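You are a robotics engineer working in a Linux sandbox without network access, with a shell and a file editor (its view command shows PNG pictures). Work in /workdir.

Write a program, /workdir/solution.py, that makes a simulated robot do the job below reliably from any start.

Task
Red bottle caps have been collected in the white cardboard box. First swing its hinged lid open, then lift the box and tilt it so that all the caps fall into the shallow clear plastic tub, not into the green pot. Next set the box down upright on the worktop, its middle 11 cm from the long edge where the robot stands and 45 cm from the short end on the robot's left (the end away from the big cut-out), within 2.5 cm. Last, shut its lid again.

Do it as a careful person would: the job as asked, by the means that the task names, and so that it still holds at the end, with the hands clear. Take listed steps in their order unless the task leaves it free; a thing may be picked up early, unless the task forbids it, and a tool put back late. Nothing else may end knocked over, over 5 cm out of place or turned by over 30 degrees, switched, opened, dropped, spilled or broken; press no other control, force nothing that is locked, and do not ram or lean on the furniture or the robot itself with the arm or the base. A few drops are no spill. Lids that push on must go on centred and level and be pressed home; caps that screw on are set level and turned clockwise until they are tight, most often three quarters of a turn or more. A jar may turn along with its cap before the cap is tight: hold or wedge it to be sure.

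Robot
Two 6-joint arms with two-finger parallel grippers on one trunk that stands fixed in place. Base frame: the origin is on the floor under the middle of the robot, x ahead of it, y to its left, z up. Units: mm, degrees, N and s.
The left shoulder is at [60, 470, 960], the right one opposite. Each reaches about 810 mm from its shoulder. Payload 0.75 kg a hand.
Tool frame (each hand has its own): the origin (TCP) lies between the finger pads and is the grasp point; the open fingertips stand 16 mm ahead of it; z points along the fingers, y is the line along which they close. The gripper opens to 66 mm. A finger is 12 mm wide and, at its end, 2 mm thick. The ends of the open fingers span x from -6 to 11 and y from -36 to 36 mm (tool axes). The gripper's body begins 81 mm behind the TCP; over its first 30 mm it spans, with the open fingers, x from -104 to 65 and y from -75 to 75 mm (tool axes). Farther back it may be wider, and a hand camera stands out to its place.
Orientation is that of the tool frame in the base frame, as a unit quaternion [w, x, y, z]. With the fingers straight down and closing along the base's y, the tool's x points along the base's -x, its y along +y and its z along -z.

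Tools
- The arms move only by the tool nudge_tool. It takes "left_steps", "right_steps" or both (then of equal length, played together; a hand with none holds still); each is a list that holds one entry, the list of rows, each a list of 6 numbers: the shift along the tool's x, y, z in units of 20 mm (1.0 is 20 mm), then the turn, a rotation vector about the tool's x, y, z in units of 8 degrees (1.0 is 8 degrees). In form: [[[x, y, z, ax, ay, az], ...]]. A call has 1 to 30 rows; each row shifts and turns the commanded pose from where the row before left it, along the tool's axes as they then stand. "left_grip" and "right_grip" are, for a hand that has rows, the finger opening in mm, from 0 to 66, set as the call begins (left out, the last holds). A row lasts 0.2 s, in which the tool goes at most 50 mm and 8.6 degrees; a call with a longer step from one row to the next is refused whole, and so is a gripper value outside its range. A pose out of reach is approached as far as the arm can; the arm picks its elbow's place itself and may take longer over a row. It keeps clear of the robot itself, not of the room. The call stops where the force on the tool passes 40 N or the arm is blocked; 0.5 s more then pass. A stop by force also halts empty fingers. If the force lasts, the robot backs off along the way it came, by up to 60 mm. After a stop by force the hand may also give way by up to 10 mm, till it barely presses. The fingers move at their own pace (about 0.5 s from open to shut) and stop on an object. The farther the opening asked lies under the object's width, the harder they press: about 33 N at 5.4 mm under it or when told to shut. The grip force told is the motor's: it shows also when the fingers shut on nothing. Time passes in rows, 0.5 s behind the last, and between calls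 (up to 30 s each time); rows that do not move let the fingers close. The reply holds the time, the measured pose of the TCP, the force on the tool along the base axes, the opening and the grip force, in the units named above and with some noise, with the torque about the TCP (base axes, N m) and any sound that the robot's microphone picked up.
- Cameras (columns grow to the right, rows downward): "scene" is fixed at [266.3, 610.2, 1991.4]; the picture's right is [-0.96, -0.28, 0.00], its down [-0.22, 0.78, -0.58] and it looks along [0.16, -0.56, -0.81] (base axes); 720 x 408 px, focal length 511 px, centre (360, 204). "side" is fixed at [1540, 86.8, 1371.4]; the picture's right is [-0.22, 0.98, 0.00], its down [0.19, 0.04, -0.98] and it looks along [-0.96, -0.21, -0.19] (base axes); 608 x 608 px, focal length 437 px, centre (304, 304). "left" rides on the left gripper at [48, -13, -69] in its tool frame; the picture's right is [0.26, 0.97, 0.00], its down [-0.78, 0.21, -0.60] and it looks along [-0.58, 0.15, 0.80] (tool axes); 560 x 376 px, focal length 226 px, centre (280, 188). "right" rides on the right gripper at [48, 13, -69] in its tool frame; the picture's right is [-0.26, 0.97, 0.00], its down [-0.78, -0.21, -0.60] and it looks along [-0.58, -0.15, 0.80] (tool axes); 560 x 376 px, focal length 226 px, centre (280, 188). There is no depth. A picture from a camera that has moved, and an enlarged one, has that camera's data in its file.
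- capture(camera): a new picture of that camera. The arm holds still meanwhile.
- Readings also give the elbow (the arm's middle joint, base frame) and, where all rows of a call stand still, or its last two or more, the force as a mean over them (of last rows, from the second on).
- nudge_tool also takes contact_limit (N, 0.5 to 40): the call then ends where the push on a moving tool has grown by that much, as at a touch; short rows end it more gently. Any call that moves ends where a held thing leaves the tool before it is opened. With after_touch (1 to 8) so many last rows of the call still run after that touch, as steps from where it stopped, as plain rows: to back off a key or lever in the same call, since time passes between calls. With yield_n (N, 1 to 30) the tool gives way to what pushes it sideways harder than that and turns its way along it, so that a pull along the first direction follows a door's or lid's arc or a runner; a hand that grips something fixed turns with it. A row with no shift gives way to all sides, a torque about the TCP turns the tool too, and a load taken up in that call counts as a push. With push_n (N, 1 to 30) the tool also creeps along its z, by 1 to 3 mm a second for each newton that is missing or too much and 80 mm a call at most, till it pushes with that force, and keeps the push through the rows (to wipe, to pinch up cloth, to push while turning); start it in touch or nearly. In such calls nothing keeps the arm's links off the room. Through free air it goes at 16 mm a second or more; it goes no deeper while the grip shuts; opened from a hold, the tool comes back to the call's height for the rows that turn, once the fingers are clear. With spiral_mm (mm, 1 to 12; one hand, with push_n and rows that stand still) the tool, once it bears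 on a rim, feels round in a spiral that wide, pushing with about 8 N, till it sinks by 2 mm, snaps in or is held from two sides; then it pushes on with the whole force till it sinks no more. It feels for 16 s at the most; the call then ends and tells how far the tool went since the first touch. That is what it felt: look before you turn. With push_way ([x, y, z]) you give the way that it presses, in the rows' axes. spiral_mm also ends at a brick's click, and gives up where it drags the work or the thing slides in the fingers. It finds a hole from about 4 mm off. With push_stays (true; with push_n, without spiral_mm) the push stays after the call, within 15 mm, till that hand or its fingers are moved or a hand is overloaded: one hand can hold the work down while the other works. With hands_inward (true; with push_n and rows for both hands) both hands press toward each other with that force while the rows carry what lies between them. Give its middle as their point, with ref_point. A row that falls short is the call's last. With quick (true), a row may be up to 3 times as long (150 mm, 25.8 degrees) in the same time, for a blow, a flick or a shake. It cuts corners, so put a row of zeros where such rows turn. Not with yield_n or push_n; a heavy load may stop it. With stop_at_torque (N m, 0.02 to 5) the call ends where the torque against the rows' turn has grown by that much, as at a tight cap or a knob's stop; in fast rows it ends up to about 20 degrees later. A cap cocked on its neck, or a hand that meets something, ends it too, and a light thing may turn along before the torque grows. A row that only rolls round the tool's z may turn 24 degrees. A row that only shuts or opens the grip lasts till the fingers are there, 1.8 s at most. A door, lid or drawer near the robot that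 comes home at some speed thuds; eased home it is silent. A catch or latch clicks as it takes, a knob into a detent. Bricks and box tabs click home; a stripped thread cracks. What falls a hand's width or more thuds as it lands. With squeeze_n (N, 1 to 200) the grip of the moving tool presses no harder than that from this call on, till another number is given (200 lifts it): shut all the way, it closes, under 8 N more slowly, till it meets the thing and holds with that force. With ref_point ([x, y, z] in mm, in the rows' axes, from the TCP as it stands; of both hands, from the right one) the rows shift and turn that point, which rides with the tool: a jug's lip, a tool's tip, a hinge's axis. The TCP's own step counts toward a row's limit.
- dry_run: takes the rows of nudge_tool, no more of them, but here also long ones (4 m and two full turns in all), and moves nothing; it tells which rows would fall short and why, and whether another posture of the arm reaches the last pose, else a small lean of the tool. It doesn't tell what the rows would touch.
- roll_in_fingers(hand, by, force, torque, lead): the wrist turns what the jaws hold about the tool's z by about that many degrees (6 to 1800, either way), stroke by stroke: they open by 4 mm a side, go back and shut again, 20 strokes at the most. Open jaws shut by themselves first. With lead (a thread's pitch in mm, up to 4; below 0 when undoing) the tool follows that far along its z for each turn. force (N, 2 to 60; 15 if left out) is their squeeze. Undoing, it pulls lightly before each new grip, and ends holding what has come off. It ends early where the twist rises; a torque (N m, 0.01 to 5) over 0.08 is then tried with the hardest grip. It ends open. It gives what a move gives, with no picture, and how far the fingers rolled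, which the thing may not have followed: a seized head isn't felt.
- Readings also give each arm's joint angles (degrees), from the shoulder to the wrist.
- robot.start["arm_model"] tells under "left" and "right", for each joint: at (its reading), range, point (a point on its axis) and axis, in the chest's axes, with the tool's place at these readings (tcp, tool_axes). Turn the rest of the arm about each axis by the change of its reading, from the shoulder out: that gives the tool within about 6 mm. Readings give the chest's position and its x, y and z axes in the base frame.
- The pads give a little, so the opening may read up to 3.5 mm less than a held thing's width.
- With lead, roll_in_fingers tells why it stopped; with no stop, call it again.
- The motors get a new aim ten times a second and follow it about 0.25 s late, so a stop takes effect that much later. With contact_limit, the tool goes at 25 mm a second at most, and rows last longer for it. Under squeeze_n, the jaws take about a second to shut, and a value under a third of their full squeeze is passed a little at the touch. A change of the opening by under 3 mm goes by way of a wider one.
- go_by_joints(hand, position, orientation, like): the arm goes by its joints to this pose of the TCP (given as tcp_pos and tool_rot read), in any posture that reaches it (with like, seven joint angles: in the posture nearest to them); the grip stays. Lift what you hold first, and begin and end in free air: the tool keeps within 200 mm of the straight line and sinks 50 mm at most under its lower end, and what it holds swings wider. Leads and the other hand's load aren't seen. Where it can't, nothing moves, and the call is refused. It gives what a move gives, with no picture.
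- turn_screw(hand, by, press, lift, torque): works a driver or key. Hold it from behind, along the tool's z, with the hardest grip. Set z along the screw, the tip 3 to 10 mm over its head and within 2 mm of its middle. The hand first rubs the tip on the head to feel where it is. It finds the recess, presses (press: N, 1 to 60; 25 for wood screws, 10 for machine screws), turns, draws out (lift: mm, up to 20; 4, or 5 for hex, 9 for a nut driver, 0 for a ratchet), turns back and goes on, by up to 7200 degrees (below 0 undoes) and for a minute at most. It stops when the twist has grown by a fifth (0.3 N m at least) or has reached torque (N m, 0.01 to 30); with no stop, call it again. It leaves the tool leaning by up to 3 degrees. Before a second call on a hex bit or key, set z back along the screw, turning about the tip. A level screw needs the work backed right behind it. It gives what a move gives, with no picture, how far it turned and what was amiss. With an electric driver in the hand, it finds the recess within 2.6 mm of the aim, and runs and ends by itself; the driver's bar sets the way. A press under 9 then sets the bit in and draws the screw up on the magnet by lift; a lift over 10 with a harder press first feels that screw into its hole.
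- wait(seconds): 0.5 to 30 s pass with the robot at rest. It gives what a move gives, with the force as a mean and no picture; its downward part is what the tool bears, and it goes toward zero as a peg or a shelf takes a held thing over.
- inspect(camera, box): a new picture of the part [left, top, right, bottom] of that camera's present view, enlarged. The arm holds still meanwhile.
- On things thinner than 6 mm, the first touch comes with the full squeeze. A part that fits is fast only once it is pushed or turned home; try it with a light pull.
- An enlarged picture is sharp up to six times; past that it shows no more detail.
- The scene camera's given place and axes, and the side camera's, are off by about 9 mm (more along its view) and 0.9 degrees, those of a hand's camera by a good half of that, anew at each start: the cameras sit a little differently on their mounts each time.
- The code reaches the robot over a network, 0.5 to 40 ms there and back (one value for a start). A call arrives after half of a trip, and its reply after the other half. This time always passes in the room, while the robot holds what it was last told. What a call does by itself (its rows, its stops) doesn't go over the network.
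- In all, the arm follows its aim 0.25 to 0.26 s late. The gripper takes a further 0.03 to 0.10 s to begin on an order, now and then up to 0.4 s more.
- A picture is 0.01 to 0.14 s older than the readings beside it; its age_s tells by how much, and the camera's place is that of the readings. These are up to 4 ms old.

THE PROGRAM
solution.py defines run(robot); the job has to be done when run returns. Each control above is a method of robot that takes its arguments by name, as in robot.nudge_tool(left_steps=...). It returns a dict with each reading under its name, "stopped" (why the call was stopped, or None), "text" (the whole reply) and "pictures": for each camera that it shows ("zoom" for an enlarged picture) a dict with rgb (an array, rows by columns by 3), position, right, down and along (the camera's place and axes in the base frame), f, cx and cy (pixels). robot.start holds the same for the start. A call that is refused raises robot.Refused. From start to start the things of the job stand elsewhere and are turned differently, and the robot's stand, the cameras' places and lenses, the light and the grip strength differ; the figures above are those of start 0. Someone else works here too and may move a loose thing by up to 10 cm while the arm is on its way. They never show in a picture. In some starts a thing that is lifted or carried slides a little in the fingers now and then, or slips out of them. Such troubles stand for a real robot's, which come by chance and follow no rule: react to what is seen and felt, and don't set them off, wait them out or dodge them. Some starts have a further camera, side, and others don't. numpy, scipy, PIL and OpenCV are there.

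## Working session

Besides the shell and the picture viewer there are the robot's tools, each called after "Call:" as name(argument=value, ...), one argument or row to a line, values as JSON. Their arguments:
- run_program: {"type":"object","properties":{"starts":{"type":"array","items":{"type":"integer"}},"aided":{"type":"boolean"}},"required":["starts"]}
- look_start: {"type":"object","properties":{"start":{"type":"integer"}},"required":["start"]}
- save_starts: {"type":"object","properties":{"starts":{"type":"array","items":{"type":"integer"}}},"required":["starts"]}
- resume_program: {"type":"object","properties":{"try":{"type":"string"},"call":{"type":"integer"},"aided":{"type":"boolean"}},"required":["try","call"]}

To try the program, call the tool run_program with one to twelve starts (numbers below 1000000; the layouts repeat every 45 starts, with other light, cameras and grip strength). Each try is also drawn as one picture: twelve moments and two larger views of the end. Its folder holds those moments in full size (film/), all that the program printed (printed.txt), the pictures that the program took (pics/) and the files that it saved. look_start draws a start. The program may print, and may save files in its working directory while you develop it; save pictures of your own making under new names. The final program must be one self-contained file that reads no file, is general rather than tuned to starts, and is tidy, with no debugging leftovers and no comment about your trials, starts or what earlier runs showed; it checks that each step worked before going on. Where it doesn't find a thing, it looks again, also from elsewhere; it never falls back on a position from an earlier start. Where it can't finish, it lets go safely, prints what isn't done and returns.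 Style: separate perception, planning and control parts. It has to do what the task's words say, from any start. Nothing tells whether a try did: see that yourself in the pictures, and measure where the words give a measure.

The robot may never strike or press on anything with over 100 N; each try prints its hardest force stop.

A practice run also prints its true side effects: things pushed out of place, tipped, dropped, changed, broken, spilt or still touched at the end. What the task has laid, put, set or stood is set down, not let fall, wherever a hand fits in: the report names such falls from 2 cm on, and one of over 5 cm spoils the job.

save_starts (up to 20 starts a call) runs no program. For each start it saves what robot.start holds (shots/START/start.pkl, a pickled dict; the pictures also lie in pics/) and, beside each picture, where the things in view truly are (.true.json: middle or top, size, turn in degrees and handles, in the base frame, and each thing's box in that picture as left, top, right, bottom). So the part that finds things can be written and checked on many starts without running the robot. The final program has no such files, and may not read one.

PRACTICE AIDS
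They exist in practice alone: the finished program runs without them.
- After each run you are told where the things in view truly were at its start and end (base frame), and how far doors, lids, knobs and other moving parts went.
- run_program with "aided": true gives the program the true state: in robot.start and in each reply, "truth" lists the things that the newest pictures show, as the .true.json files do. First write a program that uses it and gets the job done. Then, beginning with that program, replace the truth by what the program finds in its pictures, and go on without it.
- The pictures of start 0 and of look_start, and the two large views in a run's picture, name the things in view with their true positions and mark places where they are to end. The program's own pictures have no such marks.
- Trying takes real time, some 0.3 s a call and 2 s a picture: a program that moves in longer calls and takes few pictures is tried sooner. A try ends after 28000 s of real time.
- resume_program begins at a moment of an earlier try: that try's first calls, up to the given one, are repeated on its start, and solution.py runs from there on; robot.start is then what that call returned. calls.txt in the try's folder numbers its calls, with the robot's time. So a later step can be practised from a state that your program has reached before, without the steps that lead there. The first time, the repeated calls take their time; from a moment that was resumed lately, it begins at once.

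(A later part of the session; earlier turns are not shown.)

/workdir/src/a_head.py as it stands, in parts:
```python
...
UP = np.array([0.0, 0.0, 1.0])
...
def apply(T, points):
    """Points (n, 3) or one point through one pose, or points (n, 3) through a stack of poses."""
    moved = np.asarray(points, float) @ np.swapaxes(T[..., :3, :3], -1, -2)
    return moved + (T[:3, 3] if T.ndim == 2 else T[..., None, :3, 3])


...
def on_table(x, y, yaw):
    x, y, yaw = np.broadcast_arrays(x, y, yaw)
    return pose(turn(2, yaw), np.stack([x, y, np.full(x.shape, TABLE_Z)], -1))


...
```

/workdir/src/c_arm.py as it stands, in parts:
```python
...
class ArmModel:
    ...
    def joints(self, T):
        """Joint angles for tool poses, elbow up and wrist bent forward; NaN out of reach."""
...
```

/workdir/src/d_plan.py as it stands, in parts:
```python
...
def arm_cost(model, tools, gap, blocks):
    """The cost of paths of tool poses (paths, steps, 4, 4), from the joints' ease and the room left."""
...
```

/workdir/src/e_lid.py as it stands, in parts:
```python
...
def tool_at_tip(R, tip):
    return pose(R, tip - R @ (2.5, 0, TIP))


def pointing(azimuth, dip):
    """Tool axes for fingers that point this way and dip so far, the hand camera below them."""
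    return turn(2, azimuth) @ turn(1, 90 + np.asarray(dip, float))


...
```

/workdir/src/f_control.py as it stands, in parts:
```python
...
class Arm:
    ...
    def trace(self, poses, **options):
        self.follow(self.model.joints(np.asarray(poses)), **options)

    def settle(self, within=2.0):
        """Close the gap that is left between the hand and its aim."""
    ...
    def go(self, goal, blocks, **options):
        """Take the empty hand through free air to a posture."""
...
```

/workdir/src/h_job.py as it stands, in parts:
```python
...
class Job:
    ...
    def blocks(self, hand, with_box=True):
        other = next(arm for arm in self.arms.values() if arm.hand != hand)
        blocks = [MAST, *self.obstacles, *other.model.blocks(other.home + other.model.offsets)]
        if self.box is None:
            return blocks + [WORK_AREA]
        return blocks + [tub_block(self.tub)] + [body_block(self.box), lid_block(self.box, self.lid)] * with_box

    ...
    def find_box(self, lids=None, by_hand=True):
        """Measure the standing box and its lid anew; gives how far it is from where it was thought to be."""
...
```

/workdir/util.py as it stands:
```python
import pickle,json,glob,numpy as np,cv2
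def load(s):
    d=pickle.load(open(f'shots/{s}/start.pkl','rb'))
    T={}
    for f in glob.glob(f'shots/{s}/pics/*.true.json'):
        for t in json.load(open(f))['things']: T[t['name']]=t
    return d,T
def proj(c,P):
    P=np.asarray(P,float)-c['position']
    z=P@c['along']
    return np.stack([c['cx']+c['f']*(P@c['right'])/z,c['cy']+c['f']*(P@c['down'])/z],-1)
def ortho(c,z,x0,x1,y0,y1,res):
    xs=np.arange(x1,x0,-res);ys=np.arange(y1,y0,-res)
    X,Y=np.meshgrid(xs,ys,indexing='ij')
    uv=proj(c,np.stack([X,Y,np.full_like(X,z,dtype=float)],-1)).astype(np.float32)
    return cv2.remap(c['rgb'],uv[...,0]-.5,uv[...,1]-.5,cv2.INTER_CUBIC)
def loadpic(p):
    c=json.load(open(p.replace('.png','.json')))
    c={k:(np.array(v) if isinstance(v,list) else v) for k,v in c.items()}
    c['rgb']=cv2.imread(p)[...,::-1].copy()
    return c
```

```bash
cd /workdir && cat src/d_plan.py src/e_lid.py src/e_shove.py
```

```text
# ---------------------------------------------------------------- planning: grip, pour and set down

GRIP_GAP, CARRY_HEIGHT, REGRIP, SLACK = 40.0, 45.0, 0.8, 3.0
TILTS, SAFE_TILT = np.array([76.0, 90, 104, 118, 131]), 88.0
YAWS = np.arange(-180.0, 180.0, 15.0)

Grip = collections.namedtuple("Grip", "hold approach cost")
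Carry = collections.namedtuple("Carry", "cost model grip pour ends")


@functools.cache
def grip_choices(outward, lid):
    """Pinches of the front wall or a side wall: the tool in the box's frame, its way down there, and a cost."""
    box, grips = wall_blocks(np.eye(4)) + [lid_block(np.eye(4), lid)], []
    balls = hand_balls(GRIP_GAP, outward)
    for wall, along, lean, flip in itertools.product((0, 90, 270), range(-45, 46, 15), range(-60, 61, 10), (1, -1)):
        z = turn(0, lean) @ -UP
        for depth in (22, 14):
            hold = pose(turn(2, wall)) @ pose(axes_from(z, (flip, 0, 0)), (BOX_HALF - 1, along, BOX_HEIGHT - depth))
            way = UP - 0.6 * hold[:3, 2]
            approach = shifted(hold, np.array([depth + 45, depth + 20, depth / 2, 0])[:, None] * way / way[2])
            room = clearance(apply(approach, balls[:, :3]), balls[:, 3], box, floor=False).min()
            if room > 6:
                grips.append(Grip(hold, approach, float(strain(room - 6, 4)) + 0.06 * (22 - depth)))
                break
    return grips


def arm_cost(model, tools, gap, blocks):
    """The cost of paths of tool poses (paths, steps, 4, 4), from the joints' ease and the room left."""
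    q = model.joints(tools)
    cost = strain(model.path_ease(q), 6)
    able = np.isfinite(cost)
    cost[able] += strain(clearance(*model.balls(q[able], gap), blocks).min(-1) - 10, 10)
    return cost


@functools.cache
def load_points(lids):
    """Points all over the box, with its lid at each of these angles."""
    grid = np.linspace(-1, 1, 4)
    body = np.array([p for p in itertools.product(grid, grid, (-1, 0, 1)) if np.abs(p).max() == 1])
    lid = np.array(list(itertools.product((LID_LENGTH / 2, LID_LENGTH), grid * BOX_HALF, (0,))))
    return np.concatenate([(body + UP) * (BOX_HALF, BOX_HALF, BOX_HEIGHT / 2)] + [apply(lid_pose(a), lid) for a in lids])


def load_room(model, hold, q, blocks, lids=(LID_OPEN, 135)):
    """The room that the held box and the arm have, from the things around and from each other."""
    boxes = model.tcp(q) @ inverse(hold)
    centres, radii = model.balls(q, WALL)
    limbs = (centres[..., -12:, :] - boxes[..., None, :3, 3]) @ boxes[..., :3, :3]
    own = [body_block(np.eye(4))] + [lid_block(np.eye(4), a) for a in lids]
    return np.min([clearance(centres, radii, blocks), clearance(apply(boxes, load_points(lids)), 0.0, blocks),
                   clearance(limbs, radii[-12:], own, floor=False)], axis=0)


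def pour_poses(tub, downhill, bearing, height, tilts=TILTS):
    """Box poses that tip a front corner over the tub. downhill is in the box's frame, bearing in the robot's."""
    downhill, bearing, height = (np.asarray(a)[..., None] for a in (downhill, bearing, height))
    R = turn(2, bearing) @ turn(1, tilts) @ turn(2, -downhill)
    lip = R[..., 0] * BOX_HALF + R[..., 1] * (np.sign(downhill) * BOX_HALF)[..., None] + R[..., 2] * BOX_HEIGHT
    height = TUB_HEIGHT + np.maximum(height, np.interp(tilts, (76, 90, 104), (45, 24, 0)))
    return pose(R, tub[:3, 3] - 16 * turn(2, bearing)[..., 0] + height[..., None] * UP - lip)


def carry_route(model, hold, start, end, blocks, wanted=25.0):
    """A path on which the held box never tips so far that caps could leave it."""
    def room(q):
        upright = (model.tcp(q) @ inverse(hold))[:, 2, 2] > np.cos(np.radians(SAFE_TILT))
        return np.where(upright, load_room(model, hold, q, blocks), -99.0)
    return route(model, start, end, room, wanted)


def pour_choices(model, hold, tub, blocks, count=4, slack=0.0):
    """(cost, (downhill, bearing, height), first posture) of the best few pours with this grip."""
    pours = np.array(list(itertools.product((-70, -58, -45, -32, -20, 20, 32, 45, 58, 70), range(0, 360, 10), (20, 45))), float)
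    corner = np.stack([np.full(len(pours), BOX_HALF), np.sign(pours[:, 0]) * BOX_HALF], -1)
    cost = strain(np.linalg.norm(corner - hold[:2, 3], axis=1) - 66 + 3 * slack, 12) + 0.015 * (pours[:, 2] - 20)
    cost += (np.abs(np.abs(pours[:, 0]) - 45) / 40) ** 2
    q = model.joints(pour_poses(tub, *pours.T) @ hold)
    cost += strain(model.path_ease(q) + slack, 6)
    able = np.flatnonzero(np.isfinite(cost))
    cost[able] += strain(clearance(*model.balls(q[able][:, ::2], WALL), blocks).min(-1) - 14 + slack, 12)
    able = np.argsort(cost)[:min(3 * count, np.isfinite(cost).sum())]
    cost[able] += strain(load_room(model, hold, q[able], blocks).min(-1) - 12, 2)
    return [(cost[i], pours[i], q[i, 0]) for i in able[np.argsort(cost[able])][:count] if np.isfinite(cost[i])]


def stand_cost(model, grip, boxes, blocks):
    """The cost of taking or leaving the box with this grip at each of these poses."""
    cost = arm_cost(model, boxes[:, None] @ grip.approach, GRIP_GAP, blocks)
    return cost + strain(model.ease(model.joints(shifted(boxes @ grip.hold, CARRY_HEIGHT * UP))), 3)


def stand_room(stands, blocks):
    return clearance(apply(stands, load_points((LID_OPEN,))), 0.0, blocks, floor=False)


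def askew(stand):
    """The cost of leaving the box out of line with the worktop's edges."""
    return 0.3 * np.sin(np.radians(2 * heading(stand))) ** 2


def free_stands(box, goal, near, blocks):
    """Places and turns at which the box could stand for a moment, so that the hand can take a new grip."""
    places = [box[:2, 3], goal, (box[:2, 3] + goal) / 2] + [goal + (x, y) for x in (-10, 70) for y in (-200, -100, -50, 50, 100)]
    stands = np.concatenate([on_table(max(x, near + 80), y, YAWS) for x, y in places])
    return stands[stand_room(stands, blocks) > 15]


def landing(model, grip, hold, stand):
    """Tool poses above the stand, at the first touch and at rest, or None out of reach.

    Where the box has turned in the fingers too far for the arm to level it, it lands on an edge and the worktop levels it.
    """
    corners = np.array(list(itertools.product((-BOX_HALF, BOX_HALF), (-BOX_HALF, BOX_HALF), (0,))))
    slid = rotation_vector(grip.hold[:3, :3].T @ hold[:3, :3])
    for part in (1.0, 0.5, 0.0):
        rest = stand @ pose(grip.hold[:3, :3] @ rotation(part * slid), hold[:3, 3])
        hanging = apply(rest @ inverse(hold), corners)
        touch = shifted(rest, (apply(stand, corners) - hanging)[hanging[:, 2].argmin()])
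        poses = np.array([shifted(touch, CARRY_HEIGHT * UP), touch, rest])
        if model.path_ease(model.joints(poses)) > -SLACK:
            return poses
    return None


class CarryPlanner:
    """Finds the cheapest chain of grips that empties the box and brings it to one of the goal poses."""

    def __init__(self, models, lid, tub, goals, goal_costs, stops, blocks, failures):
        self.grips = [(model, grip) for model in models for grip in grip_choices(model.outward, lid)]
        self.grip_costs = np.array([grip.cost / 2 + failures[grip_name(model, grip)] for model, grip in self.grips])
        self.tub, self.goals, self.goal_costs, self.stops, self.blocks, self.pours = tub, goals, goal_costs, stops, blocks, {}

    def stand_costs(self, stands):
        return self.grip_costs[:, None] + [stand_cost(model, grip, stands, self.blocks[model.hand]) for model, grip in self.grips]

    def pour_costs(self, wanted):
        for i in set(np.flatnonzero(wanted)) - set(self.pours):
            model, grip = self.grips[i]
            self.pours[i] = pour_choices(model, grip.hold, self.tub, self.blocks[model.hand])
        return np.array([self.pours[i][0][0] if self.pours.get(i) else np.inf for i in range(len(self.grips))])

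    def costs_to_go(self, stands, full, wanted=None):
        """What is still to come once a grip is taken, by (pouring with it or not, grip, next stand)."""
        there, regrips = self.stand_costs(stands), 2 * (wanted is None)
        pour = self.pour_costs(full & (np.isfinite(there.min(1)) if wanted is None else wanted))
        emptied, filled = np.append(self.goal_costs, np.full(len(stands) - len(self.goals), np.inf)), np.full(len(stands), np.inf)
        for _ in range(regrips):
            ahead = (there + emptied).min(1)
            filled = np.minimum(filled, REGRIP + (there + np.minimum(ahead + pour, (there + filled).min(1))[:, None]).min(0))
            emptied = np.minimum(emptied, REGRIP + (there + ahead[:, None]).min(0))
        return np.array([there + filled, there + emptied + pour[:, None]] if full else [there + emptied])

    def first_leg(self, box, stands, costs):
        """The cheapest carry for which there is a free way."""
        for _ in range(60):
            pouring, i, k = np.unravel_index(costs.argmin(), costs.shape)
            if not np.isfinite(costs.min()):
                break
            model, grip = self.grips[i]
            start, end = model.joints(shifted(np.array([box, stands[k]]) @ grip.hold, CARRY_HEIGHT * UP))
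            way = functools.partial(carry_route, model, grip.hold, blocks=self.blocks[model.hand])
            pours = [p for p in self.pours[i] if way(start, p[2]) is not None] if pouring else [(0, None, start)]
            if not pours:
                costs[1, i] = np.inf
            elif way(pours[0][2], end) is not None:
                others = np.concatenate([stands[np.argsort(costs[pouring, i])[:12]], box[None], self.stops])
                return Carry(costs.min(), model, grip, pours[0][1], others)
            else:
                costs[pouring, i, k] = np.inf
        return Carry(np.inf, None, None, None, None)

    def plan(self, box, full):
        here, stands = self.stand_costs(box[None]), np.concatenate([self.goals, self.stops])
        direct = self.first_leg(box, self.goals, here + self.costs_to_go(self.goals, full, np.isfinite(here[:, 0])))
        if direct.cost < self.goal_costs.min() + 2.0:
            return direct
        return min(direct, self.first_leg(box, stands, here + self.costs_to_go(stands, full)), key=lambda c: c.cost)

    def costs_from(self, boxes, full):
        return (self.stand_costs(boxes) + self.costs_to_go(np.concatenate([self.goals, self.stops]), full).min((0, 2))[:, None]).min(0)


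def grip_name(model, grip):
    return model.hand, grip.hold.tobytes()


# ---------------------------------------------------------------- planning: swinging the lid with the shut fingertips

Stroke = collections.namedtuple("Stroke", "cost model poses end")
WAY_IN, OPEN_ENOUGH = 3, 125.0


def finger_hull():
    """Points along the edges of the shut fingers, from the middle of their tip."""
    back = np.array([0.0, 2, 4, 6, 9, 12, 16, 20, 25, 30, 37, 45, 55])
    return np.array([(sx * (6 + 0.27 * k), sy * (2 + 0.33 * k), -k) for k in back for sx in (-1, 1) for sy in (-1, 1)])


def tool_at_tip(R, tip):
    return pose(R, tip - R @ (2.5, 0, TIP))


def pointing(azimuth, dip):
    """Tool axes for fingers that point this way and dip so far, the hand camera below them."""
    return turn(2, azimuth) @ turn(1, 90 + np.asarray(dip, float))


def lid_stroke(start, end, azimuth, dips, across, radius):
    """Tool poses in the box's frame that come up to the lid, take it from one angle to the other and leave it."""
    hull, way = finger_hull(), np.sign(end - start)
    angles = np.unique(np.clip([0, 5, 11, 20, 30, 42, 55, 70, 85, 100, 115, 130, 140, 150], *sorted((start, end))))[::int(way)]
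    R = pointing(azimuth, np.interp(angles, (0, LID_OPEN), dips[::int(way)]))
    lids, under_lip = lid_pose(angles), way > 0 and start < 8
    radii = np.full(len(angles), float(radius))
    if under_lip:
        beside = hull @ R[0].T + (0, across, 0)
        at_wall = 2 * BOX_HALF - beside[np.abs(beside[:, 1]) < BOX_HALF + 1, 0].min() - 4
        from_side = abs(R[0, 1, 2]) > 0.75
        radii = np.interp(angles, (0, 8, 35) if from_side else (0, 42, 95), (at_wall, at_wall - (1 if from_side else 6), radius))
    tips = np.stack([radii, np.full(len(angles), across), np.zeros(len(angles))], -1)
    local = hull @ np.swapaxes(np.swapaxes(lids[:, :3, :3], -1, -2) @ R, -1, -2) + tips[:, None]
    ahead = np.where((local[..., 0] < LID_LENGTH) & (np.abs(local[..., 1]) < BOX_HALF), way * local[..., 2], -np.inf)
    push = way * lids[:, :3, 2]
    if ahead.max(1).min() < -99 or hull[ahead.argmax(1), 2].min() < -40 or (push * R[:, :, 2]).sum(-1).min() < -0.78:
        return None
    tips[:, 2] = -way * (ahead.max(1) + LID_HALF_THICK)
    arc = tool_at_tip(R, (lids[:, :3, :3] @ tips[..., None])[..., 0] + lids[:, :3, 3])
    ready = shifted(arc[0], -(12 if under_lip else 20) * push[0])
    near = shifted(ready, (20, 0, 0) if under_lip else -35 * R[0, :, 2])
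    far = shifted(near, 25 * UP - 45 * R[0, :, 2])
    off = shifted(arc[-1], -25 * push[-1])
    poses = np.array([far, near, ready, *arc, off, shifted(off, 30 * UP - 45 * R[-1, :, 2])])
    return poses, np.concatenate([[start] * WAY_IN, angles, [end] * 2])


@functools.cache
def lid_strokes(outward, start, end):
    """The strokes in which only the fingers come near the box, and the cost of each."""
    balls, strokes, costs = hand_balls(0.0, outward), [], []
    rest = balls[:, 2] < -50
    for azimuth, dips, across, radius in itertools.product(range(0, 360, 15), ((15, 25), (25, 25), (25, 45), (35, 35), (45, 45), (35, 60)),
                                                           (-52, -26, 0, 26, 52), (125, 95)):
        stroke = lid_stroke(start, end, azimuth, dips, across, radius)
        if stroke is None:
            continue
        poses, angles = stroke
        centres, on_lid = apply(poses, balls[:, :3]), apply(inverse(lid_pose(angles)) @ poses, balls[:, :3])
        lid = [Block(np.eye(4), (0, -BOX_HALF, -LID_HALF_THICK), (LID_LENGTH, BOX_HALF, LID_HALF_THICK))]
        body = [body_block(np.eye(4))]
        room = min(clearance(centres[:, rest], balls[rest, 3], body, False).min(),
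                   clearance(on_lid[:, rest], balls[rest, 3], lid, False).min(),
                   clearance(centres[[0, 1, -1]], balls[:, 3], body, False).min(),
                   clearance(on_lid[[0, 1, -1]], balls[:, 3], lid, False).min())
        fingers = clearance(centres, balls[:, 3], body, False)
        if room > 5 and fingers.min() > -9:
            x, y, z = poses[WAY_IN, :3, 2]
            slant = (np.degrees(np.arctan2(abs(y), -x)) / 90) ** 3 if start < 8 else 0.0
            strokes.append(poses)
            costs.append(strain(room - 5, 5) + slant + 3 * max(0.0, -z - 0.45) ** 1.5 + 0.002 * (125 - radius + abs(across)))
    return np.array(strokes), np.array(costs)


def plan_stroke(models, box, start, end, blocks):
    """The best stroke of either arm for a box that stands here."""
    best = Stroke(np.inf, None, None, end)
    for model in models:
        strokes, cost = lid_strokes(model.outward, start, end)
        cost = cost + strain(model.path_ease(model.joints(box @ strokes)), 6)
        able = np.argsort(cost)[:min(40, np.isfinite(cost).sum())]
        if len(able):
            cost = cost[able] + strain(clearance(*model.balls(model.joints(box @ strokes[able]), 0.0), blocks[model.hand]).min(-1) - 8, 10)
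            best = min(best, Stroke(cost.min(), model, box @ strokes[able[cost.argmin()]], end), key=lambda s: s.cost)
    return best


def plan_opening(models, box, start, blocks):
    """The best stroke that opens the lid further; one that leaves a second stroke to be made costs that one too."""
    best = Stroke(np.inf, None, None, None)
    for end in (142, 100, 60):
        if end > start + 12 and best.cost > 0.4:
            stroke = plan_stroke(models, box, start, end, blocks)
            if end < OPEN_ENOUGH and stroke.cost < best.cost:
                stroke = stroke._replace(cost=stroke.cost + 0.3 + plan_stroke(models, box, end - 5, 142, blocks).cost)
            best = min(best, stroke, key=lambda s: s.cost)
    return best


def best_look_inside(models, hand, posture, box, unseen, blocks):
    """The arm and posture from which most of the unseen floor shows, the arm at work and a short way preferred."""
    best = (0.0, None, None)
    for model in models:
        q, eyes = viewpoints(model, apply(box, (0, 0, 40)), blocks[model.hand], rises=(55, 65, 75, 85))
        for posture_there, eye in zip(q, eyes):
            gain = (floor_in_sight(eye, box) & unseen).sum()
            gain *= 1 - (np.abs(posture_there - posture).sum() / 4000 if model.hand == hand else 0.2)
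            best = max(best, (gain, model.hand, posture_there), key=lambda b: b[0])
    return best[1:]


# ---------------------------------------------------------------- planning: sliding a box that is out of easy reach

Shove = collections.namedtuple("Shove", "cost model poses box")


def slide(contact, way, length, steps=4):
    """Poses of the box, in its first frame, as a fingertip that sticks at contact moves straight on."""
    frame, frames, arm = np.eye(4), [np.eye(4)], np.array([-contact[1], contact[0]])
    for _ in range(4 * steps):
        force = np.linalg.solve(np.eye(2) + np.outer(arm, arm) / 85.0 ** 2, frame[:2, :2].T @ way[:2] * length / (4 * steps))
        frame = frame @ pose(turn(2, np.degrees(arm @ force / 85.0 ** 2)), (*force, 0))
        frames.append(frame)
    return np.array(frames[::4])


@functools.cache
def shoves(outward, lid):
    """Pushes at a wall and drags on the shut lid, in the box's frame: for each, the box's poses and the tool's choices."""
    balls, found = hand_balls(0.0, outward), []
    parts, rest = [body_block(np.eye(4)), lid_block(np.eye(4), lid)], balls[:, 2] < -10
    pushes = [(turn(2, wall) @ (BOX_HALF + 3, along, 65), wall + 180 + slant, turn(2, wall) @ (25, 0, 0), (35, 50, 65))
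              for wall, along, slant in itertools.product((0, 90, 180, 270), (-55, 0, 55), (-30, 0, 30))]
    drags = [(np.array([0, 0, HINGE_Z - 2]), bearing, 25 * UP, (45, 60, 75)) for bearing in range(0, 360, 30) if lid < 3]
    for (contact, bearing, off, dips), length in itertools.product(pushes + drags, (45, 90)):
        way = turn(2, bearing)[:, 0]
        boxes = slide(contact, way, length)
        tips = contact + np.linspace(0, length, len(boxes))[:, None] * way
        tips = np.array([tips[0] + off + 80 * UP, tips[0] + off, *tips, tips[-1] + off, tips[-1] + off + 80 * UP])
        tools = np.array([tool_at_tip(pointing(azimuth, dip), tips) for azimuth in range(0, 360, 15) for dip in dips])
        centres = apply(inverse(boxes[[0, 0, *range(len(boxes)), -1, -1]]) @ tools, balls[rest, :3])
        room = clearance(centres, balls[rest, 3], parts, floor=False).min(-1)
        if room.max() > 2:
            found.append((boxes, tools[room > 2]))
    return found


def shove_choices(models, box, lid, near, blocks):
    """The shoves that an arm can make and that leave the box well on the worktop and clear of the other things."""
    choices = []
    for model in models:
        for boxes, tools in shoves(model.outward, lid):
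            boxes, tools = box @ boxes, box @ tools
            room = clearance(apply(boxes, load_points((lid,))), 0.0, blocks[model.hand], floor=False)
            if room[-1] > 25 and room.min() > min(room[0], 25) - 2 and boxes[-1, 0, 3] > min(near + 70, box[0, 3]):
                cost = arm_cost(model, tools, 0.0, blocks[model.hand])
                choices.append(Shove(cost.min(), model, tools[cost.argmin()], boxes[-1]))
    return [choice for choice in choices if np.isfinite(choice.cost)]


def plan_shove(models, box, lid, near, blocks, planner, full, ceiling=6.0):
    """The shove after which opening and carrying are easiest; its cost is that of all three."""
    choices = shove_choices(models, box, lid, near, blocks)
    if not choices:
        return Shove(np.inf, None, None, None)
    boxes = np.array([choice.box for choice in choices])
    costs = np.minimum(planner.costs_from(boxes, full), ceiling) + [0.5 * choice.cost for choice in choices]
    costs += np.linalg.norm(boxes[:, :2, 3] - planner.goals[0, :2, 3] + (60, 0), axis=1) / 400
    best = Shove(np.inf, None, None, None)
    for i in np.argsort(costs):
        if costs[i] < best.cost:
            opening = min(plan_opening(models, boxes[i], lid, blocks).cost, ceiling) if lid < OPEN_ENOUGH else 0.0
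            best = min(best, choices[i]._replace(cost=costs[i] + opening), key=lambda s: s.cost)
    return best
```

```bash
cd /workdir && cat src/f_control.py; cat b2.py mkresume.py lg.sh
```

```text
# ---------------------------------------------------------------- control

class Arm:
    """Drives one arm along paths of true joint angles, allowing for the lag that friction gives each joint."""

    def __init__(self, robot, hand):
        self.robot, self.hand, self.model = robot, hand, ArmModel(hand, robot.start)
        self.take(robot.start)
        self.command, self.aim, self.home = self.read_pose, self.read_angles, self.read_angles
        self.lag = np.array([[0.3, 1.9, 0.5, 0.2, 0.4, 0.2], [0.1, 0.3, -0.3, -0.3, 0.0, -0.2]])
        self.rising = np.full(6, 0.5)

    def take(self, reply):
        self.read_pose = read_pose(reply, self.hand)
        coarse = np.delete(reply[self.hand + "_joint angles"], 2) * self.model.signs
        self.read_angles = coarse + np.clip(np.nan_to_num(self.model.joints(self.read_pose) - coarse), -0.07, 0.07)
        self.gap, self.reply = reply[self.hand + "_finger_gap"], reply

    @property
    def planned(self):
        return self.aim + self.model.offsets

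    @property
    def angles(self):
        return self.read_angles + self.model.offsets

    @property
    def tcp(self):
        return self.model.tcp(self.angles)

    def waypoints(self, path, mm, degrees):
        """The path from the present aim on, resampled so that no step is longer than given."""
        path = np.concatenate([self.aim[None], np.reshape(path, (-1, 6)) - self.model.offsets])
        fine = np.concatenate([np.linspace(a, b, 4, endpoint=False) for a, b in zip(path, path[1:])] + [path[-1:]])
        T = self.model.tcp(fine)
        step = inverse(T[:-1]) @ T[1:]
        cost = np.max([np.linalg.norm(step[:, :3, 3], axis=1) / mm,
                       np.linalg.norm(rotation_vector(step[:, :3, :3]), axis=1) / degrees,
                       np.abs(np.diff(fine, axis=0)).max(1) / (1.5 * degrees)], axis=0)
        run = np.concatenate([[0], np.cumsum(cost + 1e-6)])
        marks = np.linspace(0, run[-1], int(np.ceil(run[-1])) + 1)[1:]
        return np.stack([np.interp(marks, run, column) for column in fine.T], -1)

    def follow(self, path, mm=26.0, degrees=7.0, grip=None, free=True, **options):
        """Go along the path; in free air the lag is learnt anew."""
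        if not np.isfinite(path).all():
            raise Upset(f"the {self.hand} arm cannot reach so far")
        rows = []
        for q in self.waypoints(path, mm, degrees):
            self.rising = np.clip(self.rising + (q - self.aim) / 0.3, 0, 1)
            goal = self.model.tcp(q - self.lag[0] - self.rising * (self.lag[1] - self.lag[0]))
            for T in between(self.command, goal, 48, 8.4):
                step = inverse(self.command) @ T
                rows.append(np.concatenate([step[:3, 3] / 20, rotation_vector(step[:3, :3]) / 8]).tolist())
                self.command = T
            self.aim = q
        if grip is not None:
            options[self.hand + "_grip"] = grip
        for part in np.array_split(rows, (len(rows) + 29) // 30):
            self.take(self.robot.nudge_tool(**{self.hand + "_steps": [part.tolist()]}, **options))
            if self.reply["stopped"]:
                self.command, self.aim = self.read_pose, self.read_angles
                raise Upset(f"the {self.hand} arm was stopped: {self.reply['stopped']}")
        if free:
            miss = np.clip(self.read_angles - self.aim, -1, 1)
            self.lag += 0.8 * miss * np.stack([1 - self.rising, self.rising])

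    def trace(self, poses, **options):
        self.follow(self.model.joints(np.asarray(poses)), **options)

    def settle(self, within=2.0):
        """Close the gap that is left between the hand and its aim."""
        goal = self.planned
        for _ in range(3):
            if np.linalg.norm((self.tcp - self.model.tcp(goal))[:3, 3]) < within:
                return
            self.aim = self.read_angles
            self.follow(goal)

    def go(self, goal, blocks, **options):
        """Take the empty hand through free air to a posture."""
        def room(q):
            return clearance(*self.model.balls(q, self.gap), blocks)
        path = route(self.model, self.planned, goal, room)
        if path is None and np.abs(goal - self.home).max() > 15:
            legs = [route(self.model, a, b, room) for a, b in ((self.planned, self.home), (self.home, goal))]
            path = None if any(leg is None for leg in legs) else np.concatenate(legs)
        if path is None:
            raise NoWay(f"the {self.hand} arm has no free way")
        self.follow(path, mm=34, degrees=7.5, **options)

    def rise(self, height):
        """Lift the hand straight up, or else from the shoulder."""
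        path = self.model.joints(shifted(self.tcp, np.outer((0.5, 1), height * UP)))
        self.follow(path if self.model.path_ease(path) > -SLACK else self.angles - (0, height / 8, 0, 0, 0, 0), mm=15, free=False)

    def set_gap(self, gap, **options):
        still = [[[0.0] * 6] * 3]
        self.take(self.robot.nudge_tool(**{self.hand + "_steps": still, self.hand + "_grip": gap}, **options))


class Eyes:
    """Takes pictures and hands them on as corrected views."""

    def __init__(self, robot, arms):
        self.robot, self.arms = robot, arms
        self.rig = Rig({hand: arm.model for hand, arm in arms.items()}, robot.start["pictures"])
        self.fixed = {name: self.view(name, picture) for name, picture in robot.start["pictures"].items() if name not in HANDS}

    def view(self, camera, picture):
        angles, gaps = ({hand: getattr(arm, name) for hand, arm in self.arms.items()} for name in ("read_angles", "gap"))
        return self.rig.correct(View(picture, camera, angles, gaps))

    def look(self, camera):
        return self.view(camera, self.robot.capture(camera=camera)["pictures"][camera])

    def close_ups(self, point, radius):
        """Enlarged views of a place from the fixed cameras that have it in their picture."""
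        views = []
        for camera, whole in self.fixed.items():
            middle, half = self.rig.correct(whole).project(point), radius * whole.pixels_per_mm(point)
            if ((middle > 0) & (middle < whole.size)).all():
                part = np.concatenate([np.maximum(middle - half, 0), np.minimum(middle + half, whole.size)])
                views.append(self.view(camera, self.robot.inspect(camera=camera, box=part.astype(int).tolist())["pictures"]["zoom"]))
        return views
def body(job,robot):
    job.box,job.lid=on_table(582.4,-136.6,90),0.0
    for depth,way in((0,(-30,-30)),(5,(-30,-30)),(10,(30,30)),(10,(-40,0)),(15,(0,-40)),(10,(0,40))):
        m=job.arms['right'].model;c=apply(job.box,(0,0,98-depth));w=np.array([*way,0.])
        tips=np.array([c+UP*(80+depth),c+UP*(25+depth),c,c+w/3,c+2*w/3,c+w,c+w+UP*(25+depth),c+w+UP*(80+depth)])
        P=tool_at_tip(pointing(30,60),tips)
        job.go('right',m.joints(P[0]),grip=0.);A=job.arm;A.trace(P[1]);A.settle()
        for k in(2,3,5):
            A.trace(P[k],mm=8,free=False);print(depth,'err',(A.tcp-P[k])[:3,3],A.reply['right_force'])
        A.trace(P[6:],mm=8,free=False);b=job.box;job.find_box();print('   wanted',way,'got',(job.box-b)[:2,3])
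"""python3 mkresume.py TRY body.py -> solution.py that rebuilds the job from that try's state and runs body(job, robot)"""
import sys,pickle,base64,glob,zlib
t=sys.argv[1];s=int(t.split('start')[1])%45
st=pickle.load(open(f'runs/{t}/state.pkl','rb'));d=pickle.load(open(f'shots/{s}/start.pkl','rb'))
st['arm_model']=d['arm_model']
blob=base64.b64encode(zlib.compress(pickle.dumps(st))).decode()
src=''.join(open(f).read() for f in sorted(glob.glob('src/[a-h]_*.py')))
src+=f'''
import pickle,base64,zlib
def run(robot):
    st=pickle.loads(zlib.decompress(base64.b64decode("{blob}")))
    start=dict(robot.wait(seconds=0.5),arm_model=st['arm_model'])
    start['pictures']={{c:robot.capture(camera=c)['pictures'][c] for c in st['errors']}}
    robot.start=start
    job=Job(robot);job.eyes.rig.errors=st['errors'];job.near,job.left,job.tub,job.box=st['near'],st['left'],st['tub'],st['box']
    for h,a in job.arms.items():
        a.model.offsets=st['errors'][h][6:];home=np.array([0,-19.3,90.8,0,108.9,0])
        if np.abs(a.home-home).max()>3: job.arm=a
        a.home=home
    body(job,robot)
'''+open(sys.argv[2]).read()+open('dev.py').read()
open('solution.py','w').write(src)
#!/bin/sh
# short view of logs: ./lg.sh 019 [start]
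for d in /workdir/runs/$1_start${2:-*}; do echo "=== ${d##*/}"; grep -v '^ *\. \|held \|first_sight\|= \[\[\|{.scene\|> release\|> open_lid\|> set_down\|> caps_left\|^ *tub .*moved 0.0\|> survey\|> place_box\|> shut_lid\|> bring_over\|> tip_out\|> check_caps\|= False\|heard: thud' $d/log.txt | sed 's/array//g; s/  */ /g; s/, 969.0\]/]/; s/ tilt 0 / /; s/ tub \[[^]]*\] \[/ [/; s/ [0-9]*s$//; s/\.0\b//g' | awk '!(/^ box/ && /moved [01]([. ])/ && prev ~ /^ *> (swing|pick_up)/){print} {prev=$0}' | cut -c1-190; done
```

```bash
cd /workdir && ./lg.sh 020 10 && cat t17.py && cat ws.py
```

```text
=== 020_start10
 box [ 582.4 -136.6 90. ] tub [468.4 54. 62.5] near 322.9 left 258 | TRUE [574, -145] yaw 90 lid -0 tub [462, 46]
 > shove call 42 t 72.4
 box [ 582.3 -136.7 90. ] lid 0 moved 0.2 off [167.4 55.3] | TRUE [574, -145] yaw 90 lid -0 [50]
 box [ 575.8 -146. 90.1] lid 0 moved 78.9 off [161. 46.] | TRUE [567, -154] yaw 90 lid -0 [57]
 = True
 > shove call 57 t 111.8
 box [ 575.9 -146.2 90.1] lid 0 moved 0.2 off [161. 45.8] | TRUE [567, -154] yaw 90 lid -0 [62]
 box [ 571.1 -148.9 90.1] lid 0 moved 84.5 off [156.3 43.1] | TRUE [563, -157] yaw 90 lid -0 [69]
 = True
 > shove call 69 t 136.2
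 box [ 571.1 -149.1 90.2] lid 0 moved 0.3 off [156.3 42.9] | TRUE [563, -157] yaw 90 lid -0 [74]
 box [ 570.3 -149.6 89.9] lid 0 moved 89.3 off [155.4 42.4] | TRUE [562, -158] yaw 89 lid -0 [81]
 = True
 > shove call 81 t 158.3
 box [ 570.3 -149.7 89.9] lid 0 moved 0.1 off [155.4 42.3] | TRUE [562, -158] yaw 89 lid -0 [87]
 box [ 565.9 -152.2 89.8] lid 0 moved 85 off [151. 39.8] | TRUE [557, -160] yaw 89 lid -0 [94]
 = True
 > swing call 94 t 181.8 ('right', 2.24, 142)
 box [ 569.8 -158.1 90.9] lid 136 moved 8.8 off [154.9 33.9] | TRUE [561, -166] yaw 90 lid 135.5 [107]
> pick_up call 107 t 198.8 ('right', 1.34, ([-20., 190., 45.]), ([ 414.9, -192. , 90. ]), ([-15., 74., 76.]), ([ 17., -0., -98.]))
 = [-20. 190. 45.]
 box [ 415.3 -191.5 90.3] lid 93 moved 1.1 off [0.4 0.5] | TRUE [407, -198] yaw 90 lid 93.1 [154]
 > swing call 154 t 249.1 ('right', 0.14, 142)
 box [ 415.2 -190.9 90.4] lid 140 moved 0.4 off [0.3 1.1] | TRUE [407, -198] yaw 90 lid 139 [166]
> finish call 176 t 269.5
 > swing call 176 t 269.5 ('right', 0.08, 0)
 box [ 415.5 -191.1 90.5] lid 0 moved 0.6 off [0.6 0.9] | TRUE [407, -198] yaw 90 lid -0 [189]
 box [ 415.6 -191.1 90.5] lid 0 moved 0.3 off [0.8 0.9] | TRUE [407, -198] yaw 90 lid -0 [192]
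Done: the caps are in the tub, and the box stands shut at its place.
END calls 196 t 291.8 cpu 93 [('brush wash bottle cap', [460, 32, 932])]
from ws import *
def planner(M,box,tub,goal,BL,lid=140):
    goals=on_table(*goal,YAWS);goals=goals[stand_room(goals,BL['left'][:3])>4]
    gc=np.array([plan_stroke(M.values(),g,150,0,BL).cost+0.3*np.sin(np.radians(2*heading(g)))**2 for g in goals])
    return CarryPlanner(M.values(),lid,tub,goals,gc,free_stands(box,goal,goal[0]-92,BL['left']),BL,collections.Counter())
def sim(s,box=None,tub=None):
    d,b,t,goal,M,BL=scene(s);goal=goal+(1,4);t0=time.time();box=b if box is None else box;out=[]
    P=planner(M,box,t,goal,BL)
    for _ in range(4):
        o=plan_opening(M.values(),box,0,BL).cost;c=P.plan(box,True).cost;out.append(f'{numbers_of(box)} open {o:.1f} carry {c:.1f}')
        if o<2.0 and c<3.5: break
        S=plan_shove(M.values(),box,0,goal[0]-92,BL,P,True)
        if S.cost>o+c-1: out.append(f'keep({S.cost:.1f})');break
        out.append(f'{S.model.hand[0]} {"drag" if S.poses[2,2,3]>TABLE_Z+100 else "push"} {S.cost:.1f}');box=S.box
    print(s,' | '.join(out),round(time.time()-t0),flush=True)
if __name__=='__main__':
    for s in map(int,sys.argv[1:]): sim(s)
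import time,sys,glob
from util import load
for f in sorted(glob.glob('/workdir/src/[a-g]_*.py')): exec(compile(open(f).read(),f,'exec'))
np.set_printoptions(suppress=True,linewidth=200,precision=1)
STRIP={18:(493,-205),20:(493,-205)}
def scene(s):
    d,T=load(s);B,U=T['white hinge box'],T['plastic drip tub']
    box=on_table(*B['centre'][:2],B['yaw']-90);tub=on_table(*U['centre'][:2],U['yaw'])
    w=np.array(T['near worktop back strip']['top'][:2] if 'near worktop back strip' in T else STRIP[s%45])
    pot=T['empty parts tub']['centre'][:2] if 'empty parts tub' in T else(600,-250)
    things=[tub_block(tub),Block(on_table(*pot,0),(-42,-42,0),(42,42,72)),Block(on_table(*(w+(255,425)),0),(-52,-52,0),(52,52,52)),MAST]
    M={h:ArmModel(h,d) for h in HANDS};home=np.array([0,-19.3,90.8,0,108.9,0])
    return d,box,tub,w+(-37,150),M,{h:things+M[o].blocks(home) for h,o in zip(HANDS,HANDS[::-1])}
```

```bash
cd /workdir && sed -i 's/STRIP={18:(493,-205),20:(493,-205)}/STRIP={18:(493,-205),20:(443,-355)}/' ws.py && cat > b2.py <<'E'
def body(job,robot):
    job.box,job.lid=on_table(582.4,-136.6,90),0.0
    for depth,way in((5,(-25,-25)),(10,(-25,-25)),(15,(25,25)),(10,(-40,0)),(20,(0,-40)),(15,(0,40))):
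        m=job.arms['right'].model;c=apply(job.box,(0,0,98-depth));w=np.array([*way,0.])
        tips=np.array([c+UP*(80+depth),c+UP*(25+depth),c,c+w/3,c+2*w/3,c+w,c+w+UP*(25+depth),c+w+UP*(80+depth)])
        ch=[(a,d) for a in range(0,360,15) for d in (45,60,75)]
        tools=np.array([tool_at_tip(pointing(a,d),tips) for a,d in ch])
        cost=arm_cost(m,tools,0.,job.blocks('right',with_box=False));P=tools[cost.argmin()];print(ch[cost.argmin()],cost.min())
        job.go('right',m.joints(P[0]),grip=0.);A=job.arm;A.trace(P[1]);A.settle()
        for k in(2,3,5):
            A.trace(P[k],mm=8,free=False);print(depth,'err',(A.tcp-P[k])[:3,3],A.reply['right_force'])
        A.trace(P[6:],mm=8,free=False);b=job.box;job.find_box();print('   wanted',way,'got',(job.box-b)[:2,3])
E
python3 mkresume.py 020_start10 b2.py
```

```text
(no output)
```

Call:
resume_program(
  try="020_start10",
  call=42,
  aided=true,
)

```text
start 10: the program ran to its end; ended at 144 s after 63 calls; force stops 0; side effects: none; picture: runs/022_start10/film.png
truly, at the start (base frame, mm): white hinge box lid middle [574.0, -142.0, 1020.0], turned to -0.0 degrees (shut 0.0, open 150.0); white hinge box middle [574.0, -145.0, 969.0], turned 180.0 degrees; plastic drip tub middle [462.0, 46.0, 945.0], turned 62.0 degrees; near worktop back strip top [443.0, -355.0, 920.0], turned 90.0 degrees; empty parts tub middle [697.0, -470.0, 955.0], turned 90.0 degrees
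truly, at the end (base frame, mm): white hinge box lid middle [578.0, -140.0, 1020.0], turned to -0.0 degrees (shut 0.0, open 150.0); white hinge box middle [578.0, -143.0, 969.0], turned 180.0 degrees; plastic drip tub middle [462.0, 46.0, 945.0], turned 62.0 degrees; near worktop back strip top [443.0, -355.0, 920.0], turned 90.0 degrees; masking tape roll middle [697.0, 67.0, 957.0], turned 175.0 degrees; masking tape roll middle [700.0, 70.0, 934.0], turned 121.0 degrees; pull-out oak board middle [800.0, 54.0, 837.0], slid to 0.0 (shut 0.0, open 300.0); empty parts tub middle [697.0, -470.0, 955.0], turned 90.0 degrees
truly, parts that move: white hinge box lid turns from 0 (shut) to 150 (open) degrees: -0 at the start, -0 to -0 on the way, -0 at the end; pull-out oak board slides from 0 (shut) to 300 (open) mm: 0 at the start, 0 to 0 on the way, 0 at the end
   wanted (0, 40) got [0.5 0.2]
```

```bash
cd /workdir && grep -v '^ *\. ' runs/022_start10/log.txt
```

```text
(15, 45) 0.00884870088626805
5 err [ 3.5  1.7 12.5] [14.2, 11.6, 16.6]
5 err [ 0.6  2.2 11.9] [15.9, 13.6, 8.4]
5 err [ 0.8  1.2 12.5] [14.6, 14.0, 8.8]
box [ 582.7 -136.5   90. ] lid 0.0 moved 0.3 off [167.8  55.5] | TRUE [574.0, -145.0, 969.0] yaw 90 tilt 0 lid -0.0 tub [462.0, 46.0] [15] 1s
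   wanted (-25, -25) got [0.3 0.1]
(15, 45) 0.01018691094877575
10 err [ 2.9  2.8 17.2] [14.3, 12.4, 20.5]
10 err [ 0.2  2.2 17.5] [14.6, 14.0, 10.3]
10 err [ 1.   0.8 17.5] [15.7, 12.3, 10.0]
box [ 582.8 -136.5   90. ] lid 0.0 moved 0.2 off [168.   55.5] | TRUE [575.0, -145.0, 969.0] yaw 90 tilt 0 lid -0.0 tub [462.0, 46.0] [24] 1s
   wanted (-25, -25) got [ 0.1 -0. ]
(30, 45) 0.06309462671151224
15 err [ 4.3  2.2 22.2] [14.9, 9.4, 21.2]
15 err [ 2.2 -0.4 22.8] [-13.3, -10.2, 6.1]
15 err [ 2.1 -1.2 22.3] [-15.1, -11.3, 5.9]
box [ 583.9 -135.7   90. ] lid 0.0 moved 1.4 off [169.1  56.3] | TRUE [576.0, -144.0, 969.0] yaw 90 tilt 0 lid -0.0 tub [462.0, 46.0] [36] 1s
   wanted (25, 25) got [1.1 0.8]
(15, 45) 0.008425237684095322
10 err [ 2.2  2.7 16.6] [13.8, 11.6, 21.3]
10 err [ 1.3  0.2 17.5] [16.0, 11.4, 7.1]
10 err [-0.5 -1.3 17.5] [14.6, 12.1, 10.5]
box [ 584.8 -135.1   90. ] lid 0.0 moved 1.1 off [170.   56.9] | TRUE [577.0, -144.0, 969.0] yaw 90 tilt 0 lid -0.0 tub [462.0, 46.0] [45] 1s
   wanted (-40, 0) got [0.9 0.6]
(45, 45) 0.012353201428069206
20 err [ 4.6  0.6 27.2] [16.1, 9.5, 24.5]
20 err [ 1.6  0.7 27.2] [16.0, 10.1, 11.7]
20 err [ 0.6  1.2 27.8] [16.7, 8.4, 11.7]
box [ 585.3 -134.7   90. ] lid 0.0 moved 0.7 off [170.4  57.3] | TRUE [577.0, -143.0, 969.0] yaw 90 tilt 0 lid -0.0 tub [462.0, 46.0] [54] 1s
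   wanted (0, -40) got [0.4 0.4]
(30, 45) 0.028808453846704097
15 err [ 3.5  2.1 22.2] [16.1, 9.7, 21.2]
15 err [ 2.5 -1.4 22.4] [-12.3, -11.0, 6.5]
15 err [ 3.5 -0.5 22.2] [-12.5, -12.0, 5.5]
box [ 585.8 -134.5   90. ] lid 0.0 moved 0.6 off [171.   57.5] | TRUE [578.0, -143.0, 969.0] yaw 90 tilt 0 lid -0.0 tub [462.0, 46.0] [63] 1s
   wanted (0, 40) got [0.5 0.2]
END calls 63 t 143.8 cpu 9 []
```

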